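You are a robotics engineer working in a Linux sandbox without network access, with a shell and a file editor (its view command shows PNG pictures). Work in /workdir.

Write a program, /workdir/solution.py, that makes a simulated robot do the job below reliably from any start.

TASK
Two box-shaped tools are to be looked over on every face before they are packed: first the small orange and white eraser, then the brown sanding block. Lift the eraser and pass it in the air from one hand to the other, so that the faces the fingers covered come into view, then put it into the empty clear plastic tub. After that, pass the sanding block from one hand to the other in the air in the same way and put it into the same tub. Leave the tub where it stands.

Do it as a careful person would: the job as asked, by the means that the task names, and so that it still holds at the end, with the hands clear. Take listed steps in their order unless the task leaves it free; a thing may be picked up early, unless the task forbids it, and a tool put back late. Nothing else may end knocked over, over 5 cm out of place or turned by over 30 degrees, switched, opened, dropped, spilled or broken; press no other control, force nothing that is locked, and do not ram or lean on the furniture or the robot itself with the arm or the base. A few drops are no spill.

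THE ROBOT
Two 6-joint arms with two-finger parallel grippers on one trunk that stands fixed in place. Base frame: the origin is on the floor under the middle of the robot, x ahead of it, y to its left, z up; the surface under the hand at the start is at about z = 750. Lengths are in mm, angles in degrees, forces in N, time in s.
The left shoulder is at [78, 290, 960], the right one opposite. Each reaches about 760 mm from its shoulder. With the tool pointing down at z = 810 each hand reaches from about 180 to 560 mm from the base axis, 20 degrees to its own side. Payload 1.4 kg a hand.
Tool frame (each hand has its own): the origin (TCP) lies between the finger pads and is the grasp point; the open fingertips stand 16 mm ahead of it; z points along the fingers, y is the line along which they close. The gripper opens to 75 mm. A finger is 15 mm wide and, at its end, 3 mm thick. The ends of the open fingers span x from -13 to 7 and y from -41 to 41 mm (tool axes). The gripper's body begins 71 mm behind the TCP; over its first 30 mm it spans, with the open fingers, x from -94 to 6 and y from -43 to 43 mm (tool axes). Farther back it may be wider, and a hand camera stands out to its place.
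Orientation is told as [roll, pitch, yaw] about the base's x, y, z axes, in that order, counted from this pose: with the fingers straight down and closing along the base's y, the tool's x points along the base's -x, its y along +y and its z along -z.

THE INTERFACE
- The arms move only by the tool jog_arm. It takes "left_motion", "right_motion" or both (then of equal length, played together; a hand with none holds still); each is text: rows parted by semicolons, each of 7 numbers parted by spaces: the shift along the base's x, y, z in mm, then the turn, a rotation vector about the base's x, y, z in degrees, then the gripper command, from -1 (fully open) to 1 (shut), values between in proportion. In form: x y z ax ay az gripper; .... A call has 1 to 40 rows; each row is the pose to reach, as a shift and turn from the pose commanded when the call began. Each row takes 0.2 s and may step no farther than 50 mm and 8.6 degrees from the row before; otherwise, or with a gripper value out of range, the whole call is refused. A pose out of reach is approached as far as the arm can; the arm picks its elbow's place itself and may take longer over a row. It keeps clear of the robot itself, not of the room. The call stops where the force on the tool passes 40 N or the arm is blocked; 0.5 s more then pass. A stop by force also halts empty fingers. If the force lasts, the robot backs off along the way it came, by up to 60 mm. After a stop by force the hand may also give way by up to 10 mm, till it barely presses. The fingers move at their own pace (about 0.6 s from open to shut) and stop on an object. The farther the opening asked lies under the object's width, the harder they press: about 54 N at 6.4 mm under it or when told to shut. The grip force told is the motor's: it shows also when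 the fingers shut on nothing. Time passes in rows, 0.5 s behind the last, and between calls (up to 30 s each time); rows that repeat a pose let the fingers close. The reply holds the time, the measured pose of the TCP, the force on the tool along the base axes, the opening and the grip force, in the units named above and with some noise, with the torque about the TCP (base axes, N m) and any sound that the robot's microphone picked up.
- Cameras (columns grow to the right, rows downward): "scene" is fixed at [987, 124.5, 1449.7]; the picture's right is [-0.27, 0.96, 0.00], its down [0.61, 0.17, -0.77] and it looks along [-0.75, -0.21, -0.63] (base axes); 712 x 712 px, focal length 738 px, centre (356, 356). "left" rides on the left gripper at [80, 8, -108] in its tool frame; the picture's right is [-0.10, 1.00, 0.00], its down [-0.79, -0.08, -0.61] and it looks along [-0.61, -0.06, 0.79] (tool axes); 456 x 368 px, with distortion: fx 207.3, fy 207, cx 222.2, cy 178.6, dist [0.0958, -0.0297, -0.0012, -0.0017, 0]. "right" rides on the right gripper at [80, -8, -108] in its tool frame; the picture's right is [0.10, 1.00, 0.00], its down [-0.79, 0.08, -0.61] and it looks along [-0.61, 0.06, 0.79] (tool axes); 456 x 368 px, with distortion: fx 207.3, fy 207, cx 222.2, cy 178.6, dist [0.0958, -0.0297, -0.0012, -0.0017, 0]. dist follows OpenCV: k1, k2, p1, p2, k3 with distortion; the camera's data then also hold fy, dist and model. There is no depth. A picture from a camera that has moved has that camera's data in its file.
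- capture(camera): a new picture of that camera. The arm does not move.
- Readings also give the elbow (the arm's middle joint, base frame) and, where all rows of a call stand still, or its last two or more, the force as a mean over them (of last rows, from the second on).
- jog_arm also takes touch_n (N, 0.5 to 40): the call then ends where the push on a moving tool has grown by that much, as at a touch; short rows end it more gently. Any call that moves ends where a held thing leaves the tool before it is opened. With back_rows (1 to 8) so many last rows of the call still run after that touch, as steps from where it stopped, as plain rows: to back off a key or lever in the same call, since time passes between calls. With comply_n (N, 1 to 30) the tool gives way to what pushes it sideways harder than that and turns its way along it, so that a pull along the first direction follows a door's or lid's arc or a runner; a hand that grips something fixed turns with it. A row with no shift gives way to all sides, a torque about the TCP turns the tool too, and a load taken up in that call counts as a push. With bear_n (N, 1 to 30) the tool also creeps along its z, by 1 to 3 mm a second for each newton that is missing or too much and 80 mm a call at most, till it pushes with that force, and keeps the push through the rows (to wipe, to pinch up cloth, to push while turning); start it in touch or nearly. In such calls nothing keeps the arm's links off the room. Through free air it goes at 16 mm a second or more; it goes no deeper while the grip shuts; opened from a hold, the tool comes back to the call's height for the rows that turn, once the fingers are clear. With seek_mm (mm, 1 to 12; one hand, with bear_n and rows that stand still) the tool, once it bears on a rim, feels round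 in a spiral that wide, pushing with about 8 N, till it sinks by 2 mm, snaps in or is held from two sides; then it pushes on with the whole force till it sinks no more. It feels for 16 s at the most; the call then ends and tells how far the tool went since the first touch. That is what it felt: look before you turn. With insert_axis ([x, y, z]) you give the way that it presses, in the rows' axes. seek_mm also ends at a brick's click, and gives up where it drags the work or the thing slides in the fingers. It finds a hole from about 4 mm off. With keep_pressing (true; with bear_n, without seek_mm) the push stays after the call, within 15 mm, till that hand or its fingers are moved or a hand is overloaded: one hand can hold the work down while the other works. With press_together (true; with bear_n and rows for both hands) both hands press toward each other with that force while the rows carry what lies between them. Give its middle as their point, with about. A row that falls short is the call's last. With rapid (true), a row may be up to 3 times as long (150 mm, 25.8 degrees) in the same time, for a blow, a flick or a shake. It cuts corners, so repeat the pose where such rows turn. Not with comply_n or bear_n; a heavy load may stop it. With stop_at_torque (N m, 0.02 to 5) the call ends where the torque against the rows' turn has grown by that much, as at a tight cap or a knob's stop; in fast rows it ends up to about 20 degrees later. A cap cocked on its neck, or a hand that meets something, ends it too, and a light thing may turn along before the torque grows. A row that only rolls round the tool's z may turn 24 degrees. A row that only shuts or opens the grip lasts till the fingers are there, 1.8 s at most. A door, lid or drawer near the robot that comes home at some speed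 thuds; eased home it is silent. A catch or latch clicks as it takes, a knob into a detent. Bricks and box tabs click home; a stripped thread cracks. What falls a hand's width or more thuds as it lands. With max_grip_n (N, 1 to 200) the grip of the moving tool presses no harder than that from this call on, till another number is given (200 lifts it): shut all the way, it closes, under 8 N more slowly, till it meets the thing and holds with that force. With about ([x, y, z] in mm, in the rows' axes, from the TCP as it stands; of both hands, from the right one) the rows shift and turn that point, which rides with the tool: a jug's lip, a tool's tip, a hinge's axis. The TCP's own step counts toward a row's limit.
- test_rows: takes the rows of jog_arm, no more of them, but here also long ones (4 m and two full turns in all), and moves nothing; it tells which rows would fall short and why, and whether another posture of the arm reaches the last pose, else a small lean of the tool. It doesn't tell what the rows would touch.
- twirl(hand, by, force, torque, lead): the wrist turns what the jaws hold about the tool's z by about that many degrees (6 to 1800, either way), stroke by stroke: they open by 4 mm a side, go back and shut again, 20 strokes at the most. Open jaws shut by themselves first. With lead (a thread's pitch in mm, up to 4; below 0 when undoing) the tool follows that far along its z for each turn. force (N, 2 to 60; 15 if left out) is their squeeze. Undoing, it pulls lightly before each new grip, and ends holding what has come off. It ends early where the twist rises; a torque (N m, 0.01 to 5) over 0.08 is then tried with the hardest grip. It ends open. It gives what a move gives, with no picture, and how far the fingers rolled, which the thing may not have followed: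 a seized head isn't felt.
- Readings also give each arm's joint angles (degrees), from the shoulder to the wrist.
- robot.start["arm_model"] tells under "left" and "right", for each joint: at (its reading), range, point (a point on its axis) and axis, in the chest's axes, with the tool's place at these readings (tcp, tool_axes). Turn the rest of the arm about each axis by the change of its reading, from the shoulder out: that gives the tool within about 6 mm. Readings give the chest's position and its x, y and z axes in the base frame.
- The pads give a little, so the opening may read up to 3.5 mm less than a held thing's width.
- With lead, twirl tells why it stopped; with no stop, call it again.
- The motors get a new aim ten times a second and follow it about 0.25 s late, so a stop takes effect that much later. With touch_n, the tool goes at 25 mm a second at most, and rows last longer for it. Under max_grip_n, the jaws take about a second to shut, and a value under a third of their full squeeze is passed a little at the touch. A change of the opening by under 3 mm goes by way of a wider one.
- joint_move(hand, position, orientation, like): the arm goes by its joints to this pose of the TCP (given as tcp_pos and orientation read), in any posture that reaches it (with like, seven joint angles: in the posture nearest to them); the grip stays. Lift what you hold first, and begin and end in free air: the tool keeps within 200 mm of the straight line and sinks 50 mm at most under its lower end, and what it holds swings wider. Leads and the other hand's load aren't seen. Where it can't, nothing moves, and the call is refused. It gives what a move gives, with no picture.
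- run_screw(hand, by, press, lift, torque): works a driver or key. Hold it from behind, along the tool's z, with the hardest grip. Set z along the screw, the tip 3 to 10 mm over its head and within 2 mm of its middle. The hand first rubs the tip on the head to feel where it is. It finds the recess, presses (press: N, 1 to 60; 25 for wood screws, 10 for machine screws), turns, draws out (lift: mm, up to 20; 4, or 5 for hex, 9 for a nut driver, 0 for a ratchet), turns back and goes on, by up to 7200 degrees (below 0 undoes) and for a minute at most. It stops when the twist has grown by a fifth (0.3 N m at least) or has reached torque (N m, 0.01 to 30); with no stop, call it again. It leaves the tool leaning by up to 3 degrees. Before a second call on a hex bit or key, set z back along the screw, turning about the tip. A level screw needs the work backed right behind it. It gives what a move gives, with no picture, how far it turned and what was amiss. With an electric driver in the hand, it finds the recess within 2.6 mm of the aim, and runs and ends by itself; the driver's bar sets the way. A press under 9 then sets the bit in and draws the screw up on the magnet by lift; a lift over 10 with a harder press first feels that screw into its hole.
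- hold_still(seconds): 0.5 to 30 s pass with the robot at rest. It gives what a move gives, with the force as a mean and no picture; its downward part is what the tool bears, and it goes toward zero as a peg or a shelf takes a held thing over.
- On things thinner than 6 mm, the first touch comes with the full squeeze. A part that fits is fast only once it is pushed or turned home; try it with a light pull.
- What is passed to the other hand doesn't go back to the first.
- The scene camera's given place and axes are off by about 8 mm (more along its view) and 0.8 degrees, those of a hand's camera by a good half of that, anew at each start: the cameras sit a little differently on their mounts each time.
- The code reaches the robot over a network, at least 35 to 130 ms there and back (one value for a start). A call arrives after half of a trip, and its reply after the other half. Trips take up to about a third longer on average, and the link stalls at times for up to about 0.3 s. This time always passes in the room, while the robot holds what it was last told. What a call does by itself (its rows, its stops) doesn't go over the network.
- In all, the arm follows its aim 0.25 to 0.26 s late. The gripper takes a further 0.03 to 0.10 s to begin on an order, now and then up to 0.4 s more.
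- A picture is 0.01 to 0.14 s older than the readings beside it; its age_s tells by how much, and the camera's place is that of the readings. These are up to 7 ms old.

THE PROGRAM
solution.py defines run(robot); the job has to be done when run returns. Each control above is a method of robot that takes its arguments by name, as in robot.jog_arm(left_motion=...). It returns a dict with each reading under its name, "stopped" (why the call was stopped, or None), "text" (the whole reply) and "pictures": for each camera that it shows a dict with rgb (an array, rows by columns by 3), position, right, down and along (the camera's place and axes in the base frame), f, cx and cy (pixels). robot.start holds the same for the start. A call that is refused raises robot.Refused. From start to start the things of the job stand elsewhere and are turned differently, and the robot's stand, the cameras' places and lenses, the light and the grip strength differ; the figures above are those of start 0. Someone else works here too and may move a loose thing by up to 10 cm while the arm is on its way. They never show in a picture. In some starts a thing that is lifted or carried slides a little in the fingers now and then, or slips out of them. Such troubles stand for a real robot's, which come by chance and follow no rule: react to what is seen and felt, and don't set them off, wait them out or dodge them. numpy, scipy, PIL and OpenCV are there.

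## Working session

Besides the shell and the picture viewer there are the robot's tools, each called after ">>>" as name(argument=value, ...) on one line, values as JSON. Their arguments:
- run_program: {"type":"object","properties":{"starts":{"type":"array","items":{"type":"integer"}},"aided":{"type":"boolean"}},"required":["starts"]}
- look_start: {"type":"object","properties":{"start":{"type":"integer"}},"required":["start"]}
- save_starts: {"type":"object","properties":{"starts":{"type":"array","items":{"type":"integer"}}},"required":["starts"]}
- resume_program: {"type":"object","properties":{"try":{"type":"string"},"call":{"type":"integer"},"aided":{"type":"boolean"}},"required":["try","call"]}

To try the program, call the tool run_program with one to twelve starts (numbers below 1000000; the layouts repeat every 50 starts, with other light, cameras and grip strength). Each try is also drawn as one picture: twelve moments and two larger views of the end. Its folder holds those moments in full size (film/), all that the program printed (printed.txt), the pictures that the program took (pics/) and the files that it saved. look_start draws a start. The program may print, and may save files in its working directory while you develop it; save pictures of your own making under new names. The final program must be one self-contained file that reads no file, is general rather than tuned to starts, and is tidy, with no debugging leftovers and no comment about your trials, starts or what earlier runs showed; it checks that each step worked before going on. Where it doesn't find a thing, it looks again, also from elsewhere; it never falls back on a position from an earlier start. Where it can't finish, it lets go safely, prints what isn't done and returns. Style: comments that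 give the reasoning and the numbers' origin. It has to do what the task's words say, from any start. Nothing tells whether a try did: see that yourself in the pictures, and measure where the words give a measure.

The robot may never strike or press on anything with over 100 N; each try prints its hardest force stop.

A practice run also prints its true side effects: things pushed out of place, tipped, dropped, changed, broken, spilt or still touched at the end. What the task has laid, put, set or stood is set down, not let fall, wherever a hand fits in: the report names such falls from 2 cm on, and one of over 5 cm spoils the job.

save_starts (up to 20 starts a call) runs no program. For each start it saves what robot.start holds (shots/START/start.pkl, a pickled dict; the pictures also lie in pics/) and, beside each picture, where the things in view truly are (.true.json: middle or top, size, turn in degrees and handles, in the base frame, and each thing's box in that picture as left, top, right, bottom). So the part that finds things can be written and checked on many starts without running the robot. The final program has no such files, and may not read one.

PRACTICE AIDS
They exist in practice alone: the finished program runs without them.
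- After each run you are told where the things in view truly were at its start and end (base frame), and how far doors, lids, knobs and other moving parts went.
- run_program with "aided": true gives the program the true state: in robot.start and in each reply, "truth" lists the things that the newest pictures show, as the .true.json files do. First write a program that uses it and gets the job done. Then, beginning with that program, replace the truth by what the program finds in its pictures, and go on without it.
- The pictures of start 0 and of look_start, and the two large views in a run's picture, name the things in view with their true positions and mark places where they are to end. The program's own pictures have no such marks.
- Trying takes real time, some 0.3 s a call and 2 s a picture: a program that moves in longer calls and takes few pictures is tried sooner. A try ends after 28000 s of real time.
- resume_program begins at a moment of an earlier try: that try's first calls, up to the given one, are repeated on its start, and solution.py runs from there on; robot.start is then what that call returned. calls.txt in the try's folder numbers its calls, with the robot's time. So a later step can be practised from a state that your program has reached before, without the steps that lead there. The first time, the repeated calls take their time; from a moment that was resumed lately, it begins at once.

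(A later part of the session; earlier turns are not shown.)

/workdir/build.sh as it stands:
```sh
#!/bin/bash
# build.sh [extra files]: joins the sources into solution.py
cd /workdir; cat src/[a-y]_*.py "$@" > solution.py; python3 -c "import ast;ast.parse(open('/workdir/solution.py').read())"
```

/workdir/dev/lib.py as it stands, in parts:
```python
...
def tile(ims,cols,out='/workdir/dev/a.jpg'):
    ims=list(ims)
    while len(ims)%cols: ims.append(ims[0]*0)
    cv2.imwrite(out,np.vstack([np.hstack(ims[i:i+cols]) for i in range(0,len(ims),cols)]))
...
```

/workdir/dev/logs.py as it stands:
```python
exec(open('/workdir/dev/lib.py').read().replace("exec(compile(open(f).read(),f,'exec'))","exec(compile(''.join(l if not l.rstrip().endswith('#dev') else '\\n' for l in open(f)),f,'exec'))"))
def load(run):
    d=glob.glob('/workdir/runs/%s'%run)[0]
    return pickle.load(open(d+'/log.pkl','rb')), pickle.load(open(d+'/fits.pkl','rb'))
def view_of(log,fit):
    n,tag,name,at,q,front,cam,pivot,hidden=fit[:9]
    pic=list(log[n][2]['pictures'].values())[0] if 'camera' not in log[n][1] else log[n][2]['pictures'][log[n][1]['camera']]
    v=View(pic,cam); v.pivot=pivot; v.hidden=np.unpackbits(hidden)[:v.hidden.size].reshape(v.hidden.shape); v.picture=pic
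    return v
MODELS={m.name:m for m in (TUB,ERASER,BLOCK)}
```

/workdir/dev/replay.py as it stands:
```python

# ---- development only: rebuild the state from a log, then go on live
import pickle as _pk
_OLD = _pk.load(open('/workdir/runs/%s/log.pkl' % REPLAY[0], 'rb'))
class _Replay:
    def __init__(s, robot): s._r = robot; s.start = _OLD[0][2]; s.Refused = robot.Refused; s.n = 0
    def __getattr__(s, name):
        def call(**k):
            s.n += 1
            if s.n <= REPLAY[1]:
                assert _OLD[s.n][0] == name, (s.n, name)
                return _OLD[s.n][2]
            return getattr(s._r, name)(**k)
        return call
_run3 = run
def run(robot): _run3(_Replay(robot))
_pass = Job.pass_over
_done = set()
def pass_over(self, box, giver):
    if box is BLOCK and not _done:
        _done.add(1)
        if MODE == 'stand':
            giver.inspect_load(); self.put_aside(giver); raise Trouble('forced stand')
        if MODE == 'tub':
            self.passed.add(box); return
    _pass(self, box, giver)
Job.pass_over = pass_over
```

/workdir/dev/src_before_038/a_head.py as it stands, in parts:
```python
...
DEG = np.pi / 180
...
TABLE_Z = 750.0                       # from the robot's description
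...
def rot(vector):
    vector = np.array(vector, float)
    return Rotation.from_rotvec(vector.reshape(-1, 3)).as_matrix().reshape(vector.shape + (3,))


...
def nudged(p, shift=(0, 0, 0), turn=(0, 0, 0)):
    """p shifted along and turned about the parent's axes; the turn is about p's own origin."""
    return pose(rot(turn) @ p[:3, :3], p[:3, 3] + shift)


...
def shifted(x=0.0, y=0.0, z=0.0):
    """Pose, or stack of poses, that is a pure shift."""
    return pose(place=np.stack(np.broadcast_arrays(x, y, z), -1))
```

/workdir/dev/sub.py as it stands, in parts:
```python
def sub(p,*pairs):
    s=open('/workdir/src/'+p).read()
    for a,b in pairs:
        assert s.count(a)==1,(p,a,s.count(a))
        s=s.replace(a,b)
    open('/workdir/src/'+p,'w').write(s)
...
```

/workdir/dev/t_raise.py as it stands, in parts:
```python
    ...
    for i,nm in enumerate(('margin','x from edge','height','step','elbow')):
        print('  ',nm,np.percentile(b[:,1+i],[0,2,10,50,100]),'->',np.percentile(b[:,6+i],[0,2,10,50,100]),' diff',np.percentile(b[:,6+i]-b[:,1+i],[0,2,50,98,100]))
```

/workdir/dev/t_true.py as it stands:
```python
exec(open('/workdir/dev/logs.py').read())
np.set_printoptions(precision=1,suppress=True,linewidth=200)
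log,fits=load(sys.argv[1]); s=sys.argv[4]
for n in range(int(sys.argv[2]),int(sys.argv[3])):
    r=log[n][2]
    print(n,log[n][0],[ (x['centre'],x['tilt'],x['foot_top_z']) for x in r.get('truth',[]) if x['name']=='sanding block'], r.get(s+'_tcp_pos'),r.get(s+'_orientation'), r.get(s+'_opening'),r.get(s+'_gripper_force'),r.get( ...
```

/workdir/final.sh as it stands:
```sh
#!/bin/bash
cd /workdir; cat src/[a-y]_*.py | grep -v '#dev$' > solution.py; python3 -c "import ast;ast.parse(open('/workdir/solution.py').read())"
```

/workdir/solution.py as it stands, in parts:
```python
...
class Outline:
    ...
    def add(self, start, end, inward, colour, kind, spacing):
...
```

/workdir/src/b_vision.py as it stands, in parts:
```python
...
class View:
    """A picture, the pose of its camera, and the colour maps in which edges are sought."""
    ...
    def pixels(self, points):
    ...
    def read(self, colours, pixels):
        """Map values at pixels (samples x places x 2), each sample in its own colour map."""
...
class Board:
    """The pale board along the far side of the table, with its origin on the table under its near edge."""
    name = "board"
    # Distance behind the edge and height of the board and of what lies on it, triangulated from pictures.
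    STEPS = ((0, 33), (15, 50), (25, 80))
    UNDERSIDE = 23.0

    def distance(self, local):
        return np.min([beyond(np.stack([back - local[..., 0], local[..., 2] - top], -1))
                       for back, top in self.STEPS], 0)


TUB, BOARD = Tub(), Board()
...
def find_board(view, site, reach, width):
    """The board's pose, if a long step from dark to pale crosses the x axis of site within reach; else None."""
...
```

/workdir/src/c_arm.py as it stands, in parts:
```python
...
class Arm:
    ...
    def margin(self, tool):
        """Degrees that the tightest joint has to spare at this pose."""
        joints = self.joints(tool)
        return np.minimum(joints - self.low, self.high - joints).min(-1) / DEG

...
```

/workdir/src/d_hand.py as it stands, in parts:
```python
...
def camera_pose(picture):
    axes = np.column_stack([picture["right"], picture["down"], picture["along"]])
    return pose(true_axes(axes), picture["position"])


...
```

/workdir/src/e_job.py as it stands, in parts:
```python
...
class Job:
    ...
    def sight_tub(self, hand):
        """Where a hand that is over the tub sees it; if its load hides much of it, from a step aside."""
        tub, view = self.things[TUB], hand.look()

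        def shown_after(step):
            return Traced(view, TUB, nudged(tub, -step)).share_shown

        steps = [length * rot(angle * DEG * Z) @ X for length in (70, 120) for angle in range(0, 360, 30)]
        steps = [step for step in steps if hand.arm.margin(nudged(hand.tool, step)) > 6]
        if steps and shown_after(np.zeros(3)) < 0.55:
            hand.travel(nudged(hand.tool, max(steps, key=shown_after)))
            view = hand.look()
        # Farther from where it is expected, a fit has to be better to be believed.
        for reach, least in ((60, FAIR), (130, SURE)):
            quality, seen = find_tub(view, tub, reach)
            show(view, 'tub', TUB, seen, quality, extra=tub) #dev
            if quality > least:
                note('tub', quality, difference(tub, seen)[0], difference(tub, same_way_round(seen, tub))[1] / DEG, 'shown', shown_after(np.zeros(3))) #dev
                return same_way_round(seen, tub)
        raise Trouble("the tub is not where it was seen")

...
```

```bash
cd /workdir && sed -i 's/np.percentile/np.nanpercentile/g' dev/t_raise.py && python3 dev/t_raise.py '027*' '036*' '037*' 2>/dev/null | grep -v 'margin\|height\|step\|elbow' && cat > dev/ed.py <<'E'
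exec(open('/workdir/dev/sub.py').read())
sub('b_vision.py',('''    UNDERSIDE = 23.0
''','''    UNDERSIDE = 23.0
    TABLE_DEPTH = 300.0               # from the table's near edge to the board's, likewise
'''))
sub('e_job.py',('''        steps = [length * rot(angle * DEG * Z) @ X for length in (70, 120) for angle in range(0, 360, 30)]
        steps = [step for step in steps if hand.arm.margin(nudged(hand.tool, step)) > 6]
''','''        # The load stays over the table, which at the least reaches as near to the robot as the tub's floor.
        edge = self.things[BOARD][0, 3] - BOARD.TABLE_DEPTH if BOARD in self.things else tub[0, 3] - TUB.SEAM[1]
        steps = [length * rot(angle * DEG * Z) @ X for length in (70, 120) for angle in range(0, 360, 30)]
        steps = [step for step in steps if hand.arm.margin(nudged(hand.tool, step)) > 6
                 and (hand.tool @ hand.held)[0, 3] + step[0] > edge + 10]
'''))
E
python3 dev/ed.py; python3 - <<'E'
exec(open('/workdir/dev/logs.py').read())
ims=[]
for run in ('027_start108','036_start162','037_start169','037_start172'):
    log,fits=load(run); n=fits[0][0]
    p=log[n][2]['pictures']['scene']; v=View(p,camera_pose(p)); b=find_board(v, shifted(650, 0, TABLE_Z), 150, 700)
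    im=(255*(p['rgb'][...,::-1]/255.)**0.7).astype(np.uint8).copy()
    if b is not None:
        pts=v.pixels(np.array([(b[0,3]-300,y,750.) for y in np.arange(-600,601,20)]))
        cv2.polylines(im,[pts.astype(np.int32)],False,(0,255,0),1)
    print(run,None if b is None else b[0,3]); ims.append(im)
tile(ims,2)
E
```

```text
empty 628
   x from edge [-175.4 -127.6 -105.9  -12.5  237.9] -> [-175.4 -127.6 -105.9  -12.5  238. ]  diff [0.  0.  0.  2.  6.6]
eraser 106
   x from edge [  2.5  39.3  46.8  93.5 230.5] -> [ 13.1  39.5  54.3  97.1 230.5]  diff [ 0.   0.   0.8 19.3 20.4]
block 152
   x from edge [-89.1 -84.7 -40.3  61.1 177.3] -> [-82.7 -81.1 -36.2  61.6 187.8]  diff [ 0.   0.   5.2 14.5 18.6]
027_start108 630.0
036_start162 644.0
037_start169 None
037_start172 642.0
```

View /workdir/dev/a.jpg

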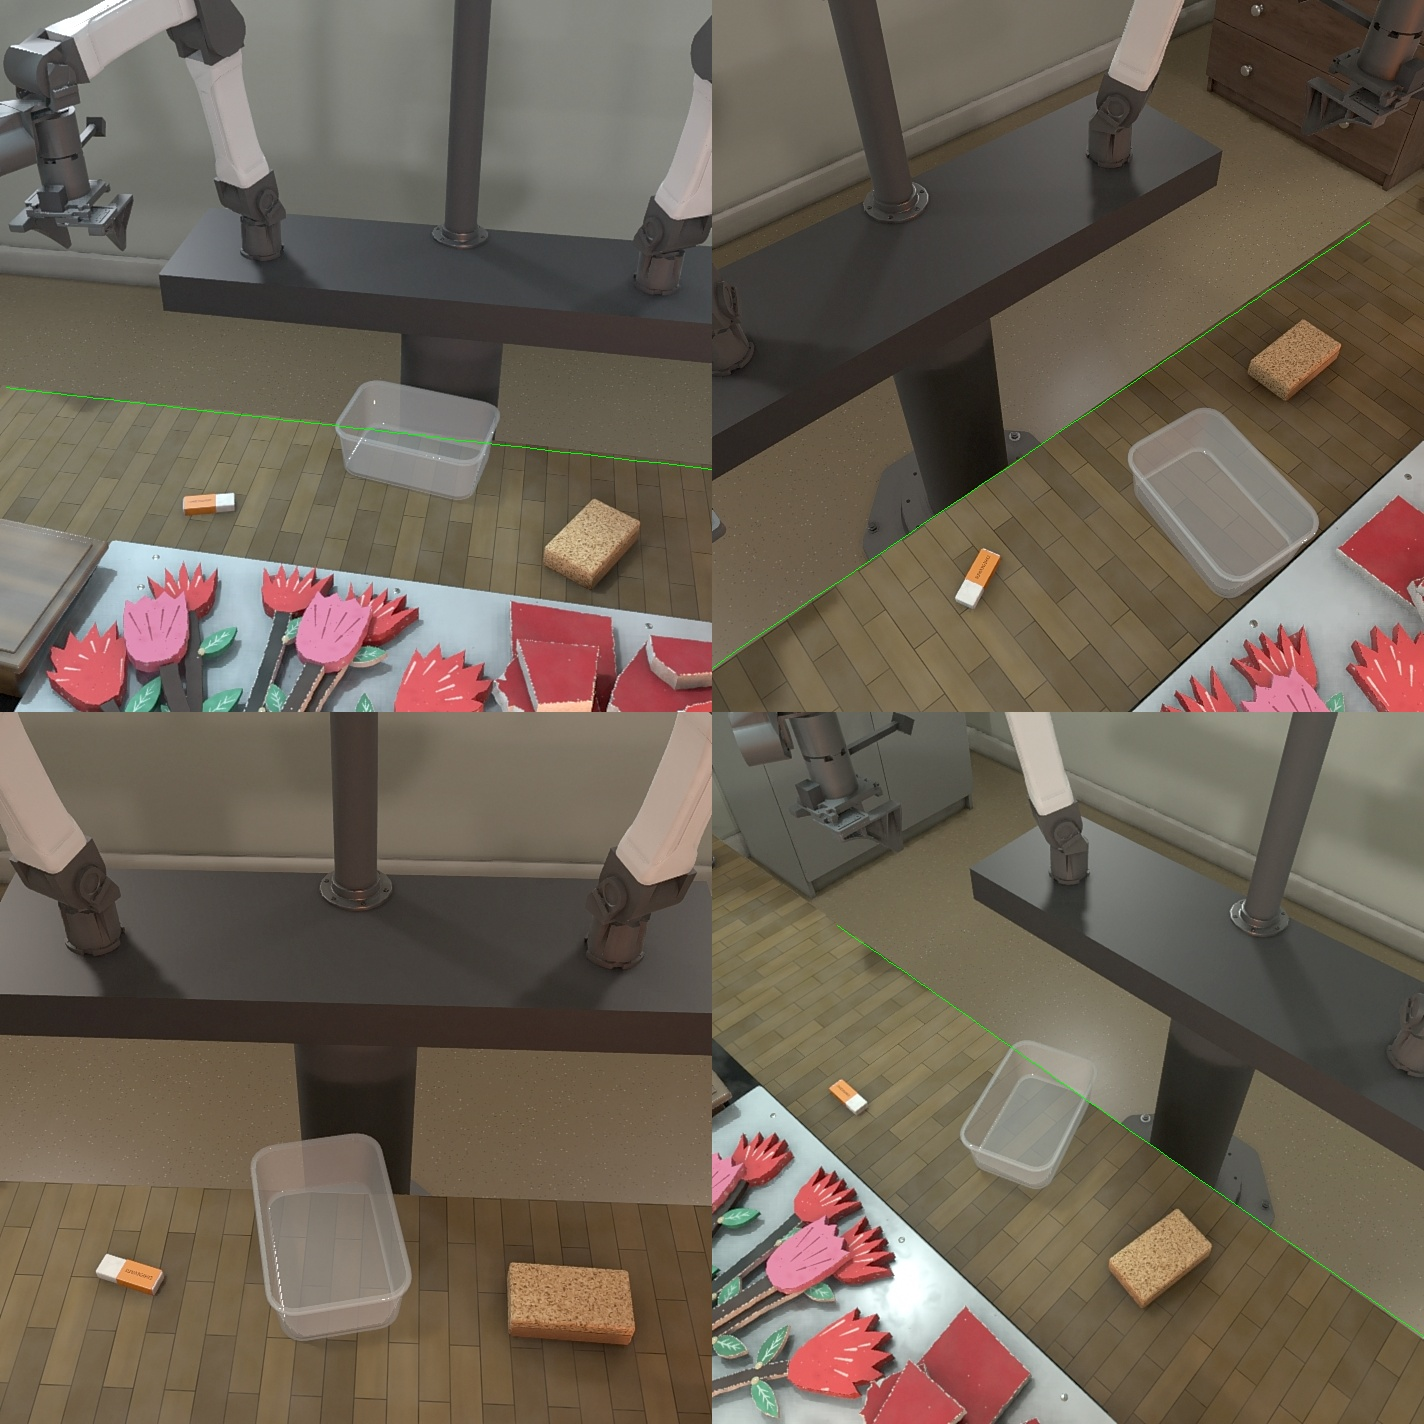

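```bash
cd /workdir && cat dev/cfg.py && ./build.sh dev/spy.py dev/cfg.py dev/replay.py
```

```text
REPLAY, MODE = ('037_start239', 81), 'tub'
```

>>> resume_program(try="037_start239", call=81, aided=true)

```text
start 239: the program ran to its end; ended at 226 s after 14 calls; force stops 0; side effects: none; picture: runs/043_start239/film.png
truly, at the start (base frame, mm): eraser middle [420.0, -234.0, 756.0], turned 50.0 degrees; scrap tub middle [424.0, 33.0, 785.0], turned 69.0 degrees; sanding block middle [441.0, 244.0, 765.0], turned 93.0 degrees
truly, at the end (base frame, mm): eraser middle [449.0, 11.0, 765.0], turned 67.0 degrees; scrap tub middle [424.0, 33.0, 785.0], turned 69.0 degrees; sanding block middle [423.0, 67.0, 809.0], turned 60.0 degrees; pot of red poster paint middle [400.0, 710.0, 771.0], turned 90.0 degrees; pot of green poster paint middle [400.0, 800.0, 771.0], turned 90.0 degrees; unpainted foam flower head middle [570.0, 711.0, 759.0], turned 104.0 degrees; flat paint brush middle [475.0, 790.0, 755.0], turned 92.0 degrees
Done: the eraser was passed from hand to hand and is in the tub.
Done: the sanding block was passed from hand to hand and is in the tub.
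```

```bash
cd /workdir && ./build.sh dev/spy.py && cat dev/audit.py
```

```text
exec(open('/workdir/dev/logs.py').read())
np.set_printoptions(precision=0,suppress=True,linewidth=200)
for run in sorted(sum((glob.glob('/workdir/runs/'+a) for a in sys.argv[1:]),[])):
    try: log,fits=load(run.split('/')[-1])
    except Exception: continue
    T=[]; cur={}
    for name,k,r in log:
        cur=dict(cur); cur.update({t['name']:t for t in r.get('truth',[])}); T.append(cur)
    grip={'left':-1,'right':-1}; out=[]; fmax=(0,0)
    for n,(name,k,r) in enumerate(log):
        for s in SIDE:
            if s+'_force' in r and np.linalg.norm(r[s+'_force'])>fmax[0]: fmax=(np.linalg.norm(r[s+'_force']),n)
            m=k.get(s+'_motion')
            if not m: continue
            g=float(m.split(';')[-1].split()[-1])
            if g!=grip[s] and (g==1 or grip[s]==1):
                b='eraser' if min(r[s+'_opening'],log[n-1][2].get(s+'_opening',99) if 'pictures' not in log[n-1][2] or s+'_opening' in log[n-1][2] else 99)<25 else 'sanding block'
                if b not in T[n-1]: grip[s]=g; continue
                a,c=T[n-1][b],T[n][b]; mv=np.linalg.norm(np.subtract(a['centre'],c['centre']))
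                foot=a.get('foot_top_z',[np.nan])[0]
                if g==1: out.append('%d %s%s shut mv%.0f'%(n,s[0],b[0],mv))
                elif foot<800 and not (b[0]=='s' and foot<752): out.append('%d %s%s DOWN foot%.0f tilt%s mv%.0f'%(n,s[0],b[0],foot-754,a.get('tilt'),mv))
                else: out.append('%d %s%s open mv%.0f'%(n,s[0],b[0],mv))
            grip[s]=g
    tubs=np.array([t['scrap tub']['centre'] for t in T if 'scrap tub' in t])
    st=open(run+'/notes.txt').read().count('STALL')
    print(run[-11:],'tub %.0f'%np.linalg.norm(tubs-tubs[0],axis=1).max(),'F %.0f@%d'%fmax,'stalls',st,'|',' | '.join(out))
```

>>> run_program(starts=[208,209,210,214,215,216,218,219,222,225,227,237], aided=true)

```text
start 208: the program ran to its end; ended at 226 s after 119 calls; force stops 0; side effects: none; picture: runs/044_start208/film.png
truly, at the start (base frame, mm): eraser middle [533.0, -241.0, 756.0], turned 108.0 degrees; scrap tub middle [400.0, -4.0, 785.0], turned -100.0 degrees; sanding block middle [525.0, 216.0, 765.0], turned 150.0 degrees
truly, at the end (base frame, mm): eraser middle [425.0, -17.0, 765.0], turned 79.0 degrees; scrap tub middle [400.0, -4.0, 785.0], turned -100.0 degrees; sanding block middle [386.0, 4.0, 785.0], turned 80.0 degrees; pot of red poster paint middle [400.0, 760.0, 771.0], turned 90.0 degrees
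truly, parts that move: wooden box lid turns from 0 (shut) to 100 (open) degrees: -0 at the start, -0 to -0 on the way, -0 at the end
Done: the eraser was passed from hand to hand and is in the tub.
Done: the sanding block was passed from hand to hand and is in the tub.

start 209: the program ran to its end; ended at 260 s after 135 calls; force stops 0; side effects: none; picture: runs/044_start209/film.png
truly, at the start (base frame, mm): eraser middle [421.0, -198.0, 756.0], turned 145.0 degrees; scrap tub middle [409.0, -2.0, 785.0], turned -117.0 degrees; sanding block middle [523.0, 329.0, 765.0], turned 144.0 degrees
truly, at the end (base frame, mm): eraser middle [446.0, 8.0, 765.0], turned -118.0 degrees; scrap tub middle [409.0, -2.0, 785.0], turned -117.0 degrees; sanding block middle [396.0, 4.0, 785.0], turned 63.0 degrees
truly, parts that move: wooden box lid turns from 0 (shut) to 100 (open) degrees: -0 at the start, -0 to -0 on the way, -0 at the end
The sanding block is not where the left hand last saw it.
Done: the eraser was passed from hand to hand and is in the tub.
Done: the sanding block was passed from hand to hand and is in the tub.

start 210: the program ran to its end; ended at 228 s after 123 calls; force stops 0; side effects: none; picture: runs/044_start210/film.png
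truly, at the start (base frame, mm): eraser middle [460.0, -233.0, 756.0], turned -178.0 degrees; scrap tub middle [547.0, -27.0, 785.0], turned -110.0 degrees; sanding block middle [523.0, 321.0, 765.0], turned -12.0 degrees
truly, at the end (base frame, mm): eraser middle [554.0, -64.0, 765.0], turned 73.0 degrees; scrap tub middle [547.0, -27.0, 785.0], turned -110.0 degrees; sanding block middle [543.0, -11.0, 785.0], turned -120.0 degrees
truly, parts that move: wooden box lid turns from 0 (shut) to 100 (open) degrees: -0 at the start, -0 to -0 on the way, -0 at the end
Done: the eraser was passed from hand to hand and is in the tub.
Done: the sanding block was passed from hand to hand and is in the tub.

start 214: the program ran to its end; ended at 231 s after 122 calls; force stops 0; side effects: none; picture: runs/044_start214/film.png
truly, at the start (base frame, mm): eraser middle [573.0, -208.0, 756.0], turned 12.0 degrees; scrap tub middle [451.0, -26.0, 785.0], turned -123.0 degrees; sanding block middle [483.0, 171.0, 765.0], turned -1.0 degrees
truly, at the end (base frame, mm): eraser middle [456.0, -67.0, 765.0], turned -117.0 degrees; scrap tub middle [451.0, -26.0, 785.0], turned -123.0 degrees; sanding block middle [440.0, -20.0, 785.0], turned -132.0 degrees
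truly, parts that move: wooden box lid turns from 0 (shut) to 100 (open) degrees: -0 at the start, -0 to -0 on the way, -0 at the end
Done: the eraser was passed from hand to hand and is in the tub.
Done: the sanding block was passed from hand to hand and is in the tub.

start 215: the program ran to its end; ended at 311 s after 138 calls; force stops 0; side effects: none; picture: runs/044_start215/film.png
truly, at the start (base frame, mm): eraser middle [487.0, -257.0, 756.0], turned -140.0 degrees; scrap tub middle [367.0, 34.0, 785.0], turned -28.0 degrees; sanding block middle [447.0, 302.0, 765.0], turned 159.0 degrees; foam offcut middle [679.0, 251.0, 819.0], turned 96.0 degrees; foam offcut middle [678.0, 133.0, 789.0], turned 3.0 degrees
truly, at the end (base frame, mm): scrap tub middle [367.0, 34.0, 785.0], turned -28.0 degrees; sanding block middle [377.0, 39.0, 785.0], turned -31.0 degrees; wooden box lid middle [700.0, -526.0, 819.0], turned to -0.0 degrees (shut 0.0, open 100.0)
truly, parts that move: wooden box lid turns from 0 (shut) to 100 (open) degrees: -0 at the start, -0 to -0 on the way, -0 at the end
The eraser is not where the right hand last saw it.
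Done: the eraser was passed from hand to hand and is in the tub.
Done: the sanding block was passed from hand to hand and is in the tub.

start 216: the program ran to its end; ended at 254 s after 127 calls; force stops 0; side effects: none; picture: runs/044_start216/film.png
truly, at the start (base frame, mm): eraser middle [393.0, -196.0, 756.0], turned -152.0 degrees; scrap tub middle [397.0, 38.0, 785.0], turned 71.0 degrees; sanding block middle [410.0, 342.0, 765.0], turned 167.0 degrees; foam offcut middle [678.0, 183.0, 789.0], turned 2.0 degrees
truly, at the end (base frame, mm): eraser middle [421.0, 26.0, 765.0], turned -109.0 degrees; scrap tub middle [397.0, 38.0, 785.0], turned 71.0 degrees; sanding block middle [385.0, 46.0, 785.0], turned 70.0 degrees; wooden box lid middle [700.0, -476.0, 819.0], turned to -0.0 degrees (shut 0.0, open 100.0); foam offcut middle [679.0, 301.0, 819.0], turned 96.0 degrees; foam offcut middle [692.0, 367.0, 786.0], turned 65.0 degrees
truly, parts that move: wooden box lid turns from 0 (shut) to 100 (open) degrees: -0 at the start, -0 to -0 on the way, -0 at the end
The sanding block is not where the left hand last saw it.
Done: the eraser was passed from hand to hand and is in the tub.
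Done: the sanding block was passed from hand to hand and is in the tub.

start 218: the program ran to its end; ended at 271 s after 124 calls; force stops 0; side effects: none; picture: runs/044_start218/film.png
truly, at the start (base frame, mm): eraser middle [363.0, -291.0, 756.0], turned -154.0 degrees; scrap tub middle [400.0, -48.0, 785.0], turned 93.0 degrees; sanding block middle [470.0, 260.0, 765.0], turned -80.0 degrees
truly, at the end (base frame, mm): eraser middle [427.0, -20.0, 765.0], turned -93.0 degrees; scrap tub middle [400.0, -48.0, 785.0], turned 93.0 degrees; sanding block middle [383.0, -46.0, 785.0], turned -89.0 degrees; wooden box lid middle [700.0, -576.0, 819.0], turned to -0.0 degrees (shut 0.0, open 100.0)
truly, parts that move: wooden box lid turns from 0 (shut) to 100 (open) degrees: -0 at the start, -0 to -0 on the way, -0 at the end
The eraser is not where the right hand last saw it.
The eraser has shifted in the left hand.
Done: the eraser was passed from hand to hand and is in the tub.
Done: the sanding block was passed from hand to hand and is in the tub.

start 219: the program ran to its end; ended at 268 s after 131 calls; force stops 0; side effects: none; picture: runs/044_start219/film.png
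truly, at the start (base frame, mm): eraser middle [446.0, -194.0, 756.0], turned -106.0 degrees; scrap tub middle [415.0, -4.0, 785.0], turned -167.0 degrees; sanding block middle [463.0, 222.0, 765.0], turned 88.0 degrees
truly, at the end (base frame, mm): eraser middle [395.0, -35.0, 765.0], turned 14.0 degrees; scrap tub middle [415.0, -4.0, 785.0], turned -167.0 degrees; sanding block middle [415.0, 5.0, 785.0], turned -173.0 degrees
truly, parts that move: wooden box lid turns from 0 (shut) to 100 (open) degrees: -0 at the start, -0 to -0 on the way, -0 at the end
The eraser is not where the right hand last saw it.
Done: the eraser was passed from hand to hand and is in the tub.
Done: the sanding block was passed from hand to hand and is in the tub.

start 222: the program ran to its end; ended at 309 s after 152 calls; force stops 0; side effects: none; picture: runs/044_start222/film.png
truly, at the start (base frame, mm): eraser middle [561.0, -278.0, 756.0], turned 90.0 degrees; scrap tub middle [423.0, -45.0, 785.0], turned 19.0 degrees; sanding block middle [461.0, 200.0, 765.0], turned 169.0 degrees
truly, at the end (base frame, mm): eraser middle [419.0, -77.0, 765.0], turned 19.0 degrees; scrap tub middle [423.0, -45.0, 785.0], turned 19.0 degrees; sanding block middle [422.0, -32.0, 785.0], turned 18.0 degrees
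truly, parts that move: wooden box lid turns from 0 (shut) to 100 (open) degrees: -0 at the start, -0 to -0 on the way, -0 at the end
The right hand is held up on its way to the eraser.
The sanding block is not where the left hand last saw it.
Done: the eraser was passed from hand to hand and is in the tub.
Done: the sanding block was passed from hand to hand and is in the tub.

start 225: the program ran to its end; ended at 333 s after 161 calls; force stops 0; side effects: none; picture: runs/044_start225/film.png
truly, at the start (base frame, mm): eraser middle [530.0, -163.0, 756.0], turned 168.0 degrees; scrap tub middle [583.0, 46.0, 785.0], turned 120.0 degrees; sanding block middle [528.0, 335.0, 765.0], turned 39.0 degrees
truly, at the end (base frame, mm): eraser middle [542.0, 82.0, 765.0], turned -76.0 degrees; scrap tub middle [582.0, 45.0, 785.0], turned 120.0 degrees; sanding block middle [586.0, 38.0, 785.0], turned -84.0 degrees
truly, parts that move: wooden box lid turns from 0 (shut) to 100 (open) degrees: -0 at the start, -0 to -0 on the way, -0 at the end
The left hand was stopped: stopped in row 8 (left hand): the held thing left the tool; the commanded pose is now the measured one.
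The left hand was stopped: stopped in row 8 (left hand): the held thing left the tool; the commanded pose is now the measured one.
Done: the eraser was passed from hand to hand and is in the tub.
Done: the sanding block was passed from hand to hand and is in the tub.

start 227: the program ran to its end; ended at 254 s after 123 calls; force stops 0; side effects: none; picture: runs/044_start227/film.png
truly, at the start (base frame, mm): eraser middle [507.0, -201.0, 756.0], turned 92.0 degrees; scrap tub middle [383.0, -32.0, 785.0], turned -102.0 degrees; sanding block middle [456.0, 287.0, 765.0], turned 159.0 degrees; foam offcut middle [678.0, 183.0, 789.0], turned 3.0 degrees; foam offcut middle [679.0, 301.0, 819.0], turned 96.0 degrees
truly, at the end (base frame, mm): eraser middle [408.0, -49.0, 765.0], turned -103.0 degrees; scrap tub middle [383.0, -32.0, 785.0], turned -102.0 degrees; sanding block middle [369.0, -42.0, 785.0], turned 74.0 degrees; pot of red poster paint middle [350.0, 760.0, 771.0], turned 90.0 degrees; wooden box lid middle [700.0, -476.0, 819.0], turned to -0.0 degrees (shut 0.0, open 100.0); unpainted foam flower head middle [519.0, 761.0, 759.0], turned 104.0 degrees; foam offcut middle [692.0, 367.0, 786.0], turned 65.0 degrees; wooden box middle [700.0, -476.0, 781.0], turned 85.0 degrees
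truly, parts that move: wooden box lid turns from 0 (shut) to 100 (open) degrees: -0 at the start, -0 to -0 on the way, -0 at the end
The sanding block is not where the left hand last saw it.
The sanding block has shifted in the right hand.
Done: the eraser was passed from hand to hand and is in the tub.
Done: the sanding block was passed from hand to hand and is in the tub.

start 237: the program ran to its end; ended at 351 s after 186 calls; force stops 0; side effects: none; picture: runs/044_start237/film.png
truly, at the start (base frame, mm): eraser middle [638.0, -321.0, 756.0], turned -134.0 degrees; scrap tub middle [476.0, -42.0, 785.0], turned -118.0 degrees; sanding block middle [479.0, 166.0, 765.0], turned -178.0 degrees
truly, at the end (base frame, mm): eraser middle [478.0, -82.0, 765.0], turned 67.0 degrees; scrap tub middle [475.0, -42.0, 785.0], turned -118.0 degrees; sanding block middle [467.0, -35.0, 785.0], turned 48.0 degrees
truly, parts that move: wooden box lid turns from 0 (shut) to 100 (open) degrees: -0 at the start, -0 to -0 on the way, -0 at the end
The eraser could not be passed as it was held.
The sanding block is not where the left hand last saw it.
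The left hand was stopped: stopped in row 8 (left hand): the held thing left the tool; the commanded pose is now the measured one.
Done: the eraser was passed from hand to hand and is in the tub.
Done: the sanding block was passed from hand to hand and is in the tub.
```

```bash
cd /workdir && python3 dev/audit.py '044*' | cut -c1-330; cat > dev/t_trouble.py <<'E'
exec(open('/workdir/dev/logs.py').read())
import re
for d in sorted(sum((glob.glob('/workdir/runs/'+a) for a in sys.argv[1:]),[])):
    log,fits=load(d.split('/')[-1]); t=open(d+'/notes.txt').read()
    T=[];cur={}
    for name,k,r in log:
        cur=dict(cur); cur.update({x['name']:x for x in r.get('truth',[])}); T.append(cur)
    for m in re.finditer(r'\[(\d+)\] TROUBLE (.*)',t):
        n=int(m[1]); b='eraser' if 'eraser' in m[2] else 'sanding block'
        f=lambda i:(T[min(max(i,0),len(T)-1)].get(b,{}).get('centre'),T[min(max(i,0),len(T)-1)].get(b,{}).get('yaw'))
        print(d[-12:],n,m[2][:60],'|',f(n-5),f(n),f(n+5))
E
python3 dev/t_trouble.py '044*'
```

```text
44_start208 tub 0 F 13@65 stalls 0 | 19 re shut mv1 | 38 le shut mv0 | 40 rs open mv0 | 53 le DOWN foot0 tilt79 mv4 | 75 ls shut mv2 | 95 rs shut mv0 | 97 ls open mv0 | 115 rs DOWN foot0 tilt90 mv1
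44_start209 tub 0 F 12@61 stalls 0 | 15 re shut mv0 | 34 le shut mv1 | 36 rs open mv0 | 51 le DOWN foot0 tilt78 mv4 | 88 ls shut mv0 | 106 rs shut mv0 | 108 ls open mv0 | 131 rs DOWN foot0 tilt92 mv4
44_start210 tub 0 F 17@118 stalls 0 | 22 re shut mv1 | 41 le shut mv0 | 43 rs open mv0 | 55 le DOWN foot0 tilt113 mv5 | 75 ls shut mv1 | 94 rs shut mv0 | 96 ls open mv0 | 119 rs DOWN foot3 tilt87 mv8
44_start214 tub 0 F 14@20 stalls 0 | 22 re shut mv1 | 42 le shut mv1 | 44 rs open mv0 | 59 le DOWN foot0 tilt101 mv5 | 81 ls shut mv1 | 100 rs shut mv1 | 102 ls open mv0 | 118 rs DOWN foot0 tilt92 mv5
44_start215 tub 0 F 11@5 stalls 0 | 50 re shut mv1 | 68 le shut mv0 | 70 rs open mv0 | 82 le DOWN foot0 tilt99 mv5 | 101 ls shut mv1 | 117 rs shut mv1 | 119 ls open mv0 | 134 rs DOWN foot0 tilt96 mv3
44_start216 tub 0 F 9@32 stalls 0 | 16 re shut mv7 | 41 le shut mv1 | 43 rs open mv0 | 56 le DOWN foot2 tilt80 mv4 | 85 ls shut mv0 | 102 rs shut mv0 | 104 ls open mv0 | 123 rs DOWN foot0 tilt93 mv4
44_start218 tub 0 F 12@61 stalls 0 | 25 re shut mv7 | 41 le shut mv1 | 43 rs open mv0 | 64 le DOWN foot5 tilt81 mv8 | 80 ls shut mv0 | 100 rs shut mv0 | 102 ls open mv1 | 120 rs DOWN foot0 tilt90 mv5
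44_start219 tub 0 F 12@119 stalls 0 | 38 re shut mv7 | 55 le shut mv0 | 57 rs open mv0 | 68 le DOWN foot0 tilt100 mv2 | 87 ls shut mv1 | 106 rs shut mv1 | 108 ls open mv0 | 127 rs DOWN foot5 tilt94 mv8
44_start222 tub 0 F 13@133 stalls 1 | 45 re shut mv1 | 61 le shut mv1 | 63 rs open mv0 | 75 le DOWN foot0 tilt100 mv3 | 103 ls shut mv1 | 127 rs shut mv0 | 129 ls open mv0 | 148 rs DOWN foot0 tilt92 mv1
44_start225 tub 1 F 14@40 stalls 0 | 14 re shut mv0 | 31 le shut mv1 | 33 rs open mv0 | 48 le DOWN foot0 tilt88 mv9 | 68 ls shut mv1 | 72 le DOWN foot0 tilt90 mv0 | 93 ls shut mv3 | 97 le DOWN foot0 tilt90 mv0 | 113 ls shut mv0 | 129 rs shut mv0 | 131 ls open mv0 | 157 rs DOWN foot0 tilt70 mv15
44_start227 tub 0 F 11@105 stalls 0 | 16 re shut mv2 | 37 le shut mv0 | 39 rs open mv0 | 52 le DOWN foot0 tilt80 mv4 | 77 ls shut mv0 | 97 rs shut mv1 | 99 ls open mv0 | 119 rs DOWN foot0 tilt90 mv5
44_start237 tub 1 F 13@111 stalls 0 | 23 re shut mv1 | 30 re DOWN foot-4 tilt4 mv1 | 46 re shut mv0 | 73 le shut mv1 | 75 rs open mv0 | 91 le DOWN foot0 tilt103 mv5 | 117 ls shut mv1 | 121 le DOWN foot0 tilt90 mv0 | 139 ls shut mv1 | 163 rs shut mv0 | 165 ls open mv0 | 182 rs DOWN foot0 tilt92 mv12
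044_start209 70 the sanding block is not where the left hand last saw it | ([523.0, 329.0, 765.0], 144.0) ([497.0, 426.0, 765.0], 137.0) ([497.0, 426.0, 765.0], 137.0)
044_start215 18 the eraser is not where the right hand last saw it | ([487.0, -257.0, 756.0], -140.0) ([504.0, -349.0, 756.0], -139.0) ([504.0, -349.0, 756.0], -139.0)
044_start216 66 the sanding block is not where the left hand last saw it | ([410.0, 342.0, 765.0], 167.0) ([475.0, 349.0, 765.0], 168.0) ([475.0, 349.0, 765.0], 168.0)
044_start218 9 the eraser is not where the right hand last saw it | ([363.0, -291.0, 756.0], -154.0) ([424.0, -274.0, 756.0], -158.0) ([424.0, -274.0, 756.0], -158.0)
044_start218 48 the eraser has shifted in the left hand | ([497.0, 212.0, 975.0], 97.0) ([388.0, -50.0, 873.0], -88.0) ([409.0, -15.0, 884.0], -88.0)
044_start219 13 the eraser is not where the right hand last saw it | ([446.0, -194.0, 756.0], -106.0) ([388.0, -198.0, 756.0], -100.0) ([388.0, -198.0, 756.0], -100.0)
044_start222 20 the right hand is held up on its way to the eraser | ([561.0, -278.0, 756.0], 90.0) ([561.0, -278.0, 756.0], 90.0) ([560.0, -278.0, 756.0], 88.0)
044_start222 85 the sanding block is not where the left hand last saw it | ([461.0, 200.0, 765.0], 169.0) ([540.0, 210.0, 765.0], 169.0) ([540.0, 210.0, 765.0], 169.0)
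044_start225 70 the left hand was stopped: stopped in row 8 (left hand): the | ([528.0, 335.0, 765.0], 39.0) ([521.0, 333.0, 765.0], 39.0) ([521.0, 333.0, 765.0], 39.0)
044_start225 95 the left hand was stopped: stopped in row 8 (left hand): the | ([521.0, 333.0, 765.0], 39.0) ([516.0, 331.0, 765.0], 39.0) ([516.0, 331.0, 765.0], 39.0)
044_start227 64 the sanding block is not where the left hand last saw it | ([456.0, 287.0, 765.0], 159.0) ([462.0, 380.0, 765.0], 161.0) ([462.0, 380.0, 765.0], 161.0)
044_start227 106 the sanding block has shifted in the right hand | ([534.0, -188.0, 946.0], -56.0) ([486.0, -99.0, 892.0], 75.0) ([325.0, -80.0, 892.0], 74.0)
044_start237 31 the eraser could not be passed as it was held | ([592.0, -349.0, 865.0], -135.0) ([518.0, -257.0, 756.0], -160.0) ([518.0, -257.0, 756.0], -160.0)
044_start237 101 the sanding block is not where the left hand last saw it | ([479.0, 166.0, 765.0], -178.0) ([532.0, 166.0, 765.0], -178.0) ([532.0, 166.0, 765.0], -178.0)
044_start237 119 the left hand was stopped: stopped in row 8 (left hand): the | ([532.0, 166.0, 765.0], -178.0) ([514.0, 171.0, 765.0], -178.0) ([514.0, 171.0, 765.0], -178.0)
```

```bash
cd /workdir && awk -F'[][]' '$2>=8 && $2<=21' runs/044_start222/notes.txt | grep -v survey | cut -c1-150; echo; grep -v '    go\|travel off\|board\|survey' runs/044_start225/notes.txt | awk -F'[][]' '$2>=129' | cut -c1-150; python3 dev/t_true.py 044_start225 152 159 right | cut -c1-140; grep -h '\] tub' runs/044*/notes.txt | awk '{print $3}' | sort | head -8 | tr '\n' ' '
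```

```text
[8]     go 3.84 1.86
[9] watch eraser 0.96 [-3.7  1.6 -2.2] [-1.8  2.1  0.7]
[9]   steer [-7.5  0.4 -2. ] [-1.8  2.2  0.8]
[10]     go 7.76 5.06
[11]     go 5.06 3.66
[12]     go 3.66 2.98
[13] watch eraser 0.98 [-0.5 -1.5 -2. ] [-1.6 -0.6 -2.3]
[13]   steer [-1.3 -3.3  0.1] [-1.8 -0.7 -2.1]
[14]     go 3.54 1.25
[15] watch eraser 0.86 [-0.3 -1.5 -1.6] [-0.9 -0.3 -0.5]
[15]   steer [ 0.6 -0.7 -1.2] [-0.9 -0.5 -0.8]
[16]     go 24.40 7.32
[17]     go 7.32 6.43
[18]     go 6.43 6.35
[19]     STALL [ -4.3  -0.3 -13.1]
[20] watch eraser 0.82 [-1.1 -0.4 -1.6] [ 0.6  0.2 -0. ]
[20]   steer [-1.8 -3.1 -8.4] [ 0.5 -0.2 -0.1]
[20] TROUBLE the right hand is held up on its way to the eraser

[129] closed right 29.30 [28.1 -0.  -3. ]
[134] placing 79.69 12.64 9.77 [7.1 1.4] [-30.3  -8.4 -13.1  18.9] 0.53 floor 4.00
[138] tub 0.83 [ 7.3 10.5 -3.5] [ 0.7 -0.8 -1.2] shown 0.47
[138] placing 95.46 12.24 8.96 [-7.4  1.3] [-31.2 -11.6 -13.2  20.2] 0.53 floor 4.00
[141] watch tub 0.90 [-6.9  5.   0.5] [ 3.7 -1.4  1.9]
[141]   steer [-9.7 -3.4 -1.6] [ 3.6 -1.   2. ]
[145] watch tub 0.91 [-3.7 -6.2  2.6] [-5.6  1.6 -1.2]
[145]   steer [0.2 9.1 3.5] [-5.7  1.6 -1.3]
[148] watch tub 0.88 [-0.2 -2.8 -0. ] [0.3 1.  0.6]
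[148]   steer [ 2.4 -4.6 -0.5] [0.2 0.9 0.7]
[153] watch tub 0.85 [1.1 0.8 0.7] [ 2.1 -0.1  0.4]
[153]   steer [ 0.7 -4.   0.1] [ 2.1 -0.1  0.4]
[159] after 0.85 0.93 [-15.6   8.8  50.6] [-7.4  1.3 49.3] 1
152 jog_arm [([580.0, 32.0, 824.0], 70, [780.0, 868.0])] [575.9, 59.9, 839.4] [-24.7, -36.0, 105.3] 29.1 50.0 [1.6, 1.1, -0.2] 56 -4.58 -0.3
153 capture [([580.0, 32.0, 824.0], 70, [780.0, 868.0])] None None None None None {'camera': 'right'}
154 jog_arm [([576.0, 30.0, 816.0], 71, [771.0, 861.0])] [574.1, 54.9, 832.5] [-24.4, -37.9, 105.2] 29.1 49.9 [4.0, 2.4, -1.3] 0 -4.18 0.35 
155 jog_arm [([579.0, 31.0, 823.0], 70, [778.0, 869.0])] [577.0, 55.9, 839.8] [-25.2, -37.9, 106.0] 29.1 50.0 [-0.8, -0.4, -2.7]  0.97 5.67 
156 jog_arm [([584.0, 37.0, 800.0], 70, [754.0, 846.0])] [580.4, 64.9, 815.7] [-26.0, -38.2, 106.2] 29.1 49.8 [-7.0, -4.3, 1.2] -35.82 -0.58
157 jog_arm [([587.0, 38.0, 785.0], 90, [754.0, 816.0])] [580.2, 63.8, 815.6] [-25.8, -38.2, 106.0] 42.1 0.0 [0.0, -0.3, -0.6] 0 0.00 0.00 0
158 jog_arm [([586.0, 38.0, 785.0], 90, [754.0, 816.0])] [566.6, 29.1, 918.4] [-26.6, -38.0, 106.6] 42.1 0.2 [8.7, 4.5, 0.9] .01 0.04 -0.13 
0.79 0.79 0.83 0.83 0.88 0.88 0.88 0.89 
```

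```bash
cd /workdir && cp -r src dev/src_after_044 && ./final.sh && wc -l solution.py && awk 'length>120' solution.py; grep -n 'note(\|show(\|#dev\|truth\|open(\|pickle' solution.py; python3 - <<'E'
import ast,builtins,symtable,re
src=open('/workdir/solution.py').read()
top=symtable.symtable(src,'s','exec'); G={s.get_name() for s in top.get_symbols() if s.is_assigned() or s.is_imported() or s.is_namespace()}
used=set()
def walk(t):
    for s in t.get_symbols():
        if s.is_referenced() and (s.is_global() or t is top):
            used.add(s.get_name())
            if s.get_name() not in G and not hasattr(builtins,s.get_name()): print('undefined',s.get_name(),t.get_name())
        if t.get_type()=='function' and s.is_local() and s.is_assigned() and not s.is_referenced() and not s.is_parameter() and s.get_name()!='_':
            if not any(s.get_name() in [x.get_name() for x in c.get_symbols()] for c in t.get_children()): print('unused local',s.get_name(),t.get_name())
    for c in t.get_children(): walk(c)
walk(top); print('unused globals',G-used)
tree=ast.parse(src)
stores={n.attr for n in ast.walk(tree) if isinstance(n,ast.Attribute) and isinstance(n.ctx,ast.Store)}|{n.name for n in ast.walk(tree) if isinstance(n,ast.FunctionDef)}
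loads={n.attr for n in ast.walk(tree) if isinstance(n,ast.Attribute) and isinstance(n.ctx,ast.Load)}|{n.id for n in ast.walk(tree) if isinstance(n,ast.Name)}
print('never read',stores-loads)
E
diff -ru dev/src_before_038 src | grep '^[+-]' | cut -c1-125
```

```text
1805 solution.py
unused local side gripper_pieces
unused local z gripper_pieces
unused local thick gripper_pieces
unused local across edges
unused local ends outline
unused local facing track
unused local sight track
unused local prior refit_held
unused local held survey
unused local level others
unused local error sight_box
unused local edge sight_tub
unused globals {'run'}
never read {'__init__', 'run'}
--- dev/src_before_038/b_vision.py	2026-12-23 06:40:06.942822874 +0000
+++ src/b_vision.py	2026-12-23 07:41:10.243496408 +0000
+    TABLE_DEPTH = 300.0               # from the table's near edge to the board's, likewise
-    Returns its pose in tool axes, which stays as it was if none suits the picture."""
+    Returns (quality, pose in tool axes)."""
-    for swing in (0, 25, 50):
-        prior = near(swung(swing), np.array([6, 1, 6]), np.array([1, 8, 1]) * DEG, tool[:3, :3])
-        tries = [swung(swing + angle, deeper) for angle in (-7, 0, 7, 14) for deeper in (0, 6, 12)]
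+    for swing in (0, 25, 50, 75):
+        # A box that swings till it hangs by its end may also slide by a quarter of its length.
+        drawn = swing / 90 * box.size[0] / 4
+        prior = near(swung(swing, drawn / 2), np.array([6, 1, 6]), np.array([1, 8, 1]) * DEG, tool[:3, :3])
+        tries = [swung(swing + angle, deeper) for angle in (-7, 0, 7, 14) for deeper in np.arange(0, 13 + drawn, 6)]
-    refit_held.quality = quality #dev
-    return centred(inverse(tool) @ at) if quality > SEEN else held
+    return quality, centred(inverse(tool) @ at) if quality else held
--- dev/src_before_038/c_arm.py	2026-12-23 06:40:06.942550405 +0000
+++ src/c_arm.py	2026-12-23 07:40:12.002860442 +0000
-        """The posture with the hand higher by about rise, lifted from the shoulder so that the elbow stays bent."""
-        lift = np.array([0, 1, 0, -1, 0, 0]) * DEG
-        gain = (self.tool(joints + lift) - self.tool(joints))[..., 2, 3]
-        return np.clip(joints + (rise / gain)[..., None] * lift, -np.inf, np.maximum(self.high, joints))
+        """The posture with the hand higher by about rise.
+
+        Straight up keeps a load over the table.  The less the elbow has to spare, the more the
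+        hand is lifted from the shoulder instead, which draws it back and leaves the elbow bent."""
+        tool, lift = self.tool(joints), np.array([0, 1, 0, -1, 0, 0]) * DEG
+        by_shoulder = (rise / (self.tool(joints + lift) - tool)[..., 2, 3])[..., None] * lift
+        straight_up = self.joints(shifted(z=rise) @ tool) - self.joints(tool)
+        share = np.clip(((joints + straight_up - self.low)[..., 2:3] / DEG - 20) / 20, 0, 1)
+        return np.minimum(joints + share * straight_up + (1 - share) * by_shoulder, np.maximum(self.high, joints))
--- dev/src_before_038/c_plan.py	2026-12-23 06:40:06.942846459 +0000
+++ src/c_plan.py	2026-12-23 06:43:55.383287538 +0000
-        self.upright = squaring(at, frame(at[:3, 0 if index else 1], -up))
+        self.upright = squaring(at, frame(at[:3, 0 if index else 2], -up))
+        # The pads cover about the outer third of a lying box, and the top of one that stands on its end.
+        self.from_end = 13 + (self.length - 62) / 3 if index else self.length / 2 + 5
-        self.possible = index != 0 and self.spare > 3 and self.room > (-4 if self.inside else 2)
+        self.possible = self.spare > 3 and self.room > (-4 if self.inside else 2)
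-        # The pads cover about the outer third, unless something is in the way there.
-        from_end = 13 + (self.length - 62) / 3 + inset
-        lean = shifted(x=from_end - self.length / 2) @ leaning(pitch, roll)
+        lean = shifted(x=self.from_end + inset - self.length / 2) @ leaning(pitch, roll)
-        # Held farther in, by however much, the box will have to be set aside and taken anew.
+        # Held farther in because something is in the way, the box will have to be set aside and taken anew.
-        self.square = turned(X, 90 * DEG) if held is None else lengthwise(held)
+        # A box that has swung by over 45 degrees in the pads can only be stood on its end.
+        self.square = turned(X, 90 * DEG) if held is None else squaring(held, np.eye(3))
-        # second one's side, and the second hand's camera looks down on the box.
-        self.usual = pose(frame((0, -0.6 * SIDE[giver.side], -0.8), X), (490, -200 * SIDE[giver.side], 950))
+        # second one's side, and the second hand's camera looks down on the box.  If the box has swung
+        # far in the pads, the first hand is pitched so that the box hangs and does not stick out.
+        swing = angle_about(Y, (held @ lengthwise(held))[:3, 0], X)
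+        usual = pose(frame((0, -0.6 * SIDE[giver.side], -0.8), X), (490, -200 * SIDE[giver.side], 950))
+        self.usual = usual @ turned(Y, max(swing - 20 * DEG, 0))
--- dev/src_before_038/d_hand.py	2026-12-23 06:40:06.943003984 +0000
+++ src/d_hand.py	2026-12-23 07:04:34.196199933 +0000
-            self.follow(beeline(self.tool, nudged(self.tool, difference(goal, self.tool)[0])), BRISK)
+            self.relent(goal)
+    def relent(self, goal):
+        """Stop pressing: take back as much of the command as the hand has stayed behind its goal."""
+        self.follow(beeline(self.tool, nudged(self.tool, difference(goal, self.tool)[0])), BRISK)
+
-        self.last_look = view
-        self.held = refit_held(view, tool, box, before)
-        quality = refit_held.quality #dev
-        show(view, 'load', box, tool @ self.held, quality, extra=(tool, before)) #dev
+        quality, held = refit_held(view, tool, box, before)
+        show(view, 'load', box, tool @ held, quality, extra=(tool, before)) #dev
+        if quality < SEEN / 2:
+            raise Trouble("the %s hand does not see how the %s sits in it" % (self.side, box.name))
+        # After a doubtful fit the old pose is kept, and the next picture is fitted again.
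+        if quality > SEEN:
+            self.held, self.last_look = held, view
--- dev/src_before_038/e_job.py	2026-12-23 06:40:06.942665562 +0000
+++ src/e_job.py	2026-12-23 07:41:10.243861643 +0000
+        # The load stays over the table, which at the least reaches as near to the robot as the tub's floor.
+        edge = self.things[BOARD][0, 3] - BOARD.TABLE_DEPTH if BOARD in self.things else tub[0, 3] - TUB.SEAM[1]
-        steps = [step for step in steps if hand.arm.margin(nudged(hand.tool, step)) > 6]
+        steps = [step for step in steps if hand.arm.margin(nudged(hand.tool, step)) > 6
+                 and (hand.tool @ hand.held)[0, 3] + step[0] > edge + 10]
+        # A hand that still pressed on the box would drop onto the table as it opens.
+        hand.relent(down)
```

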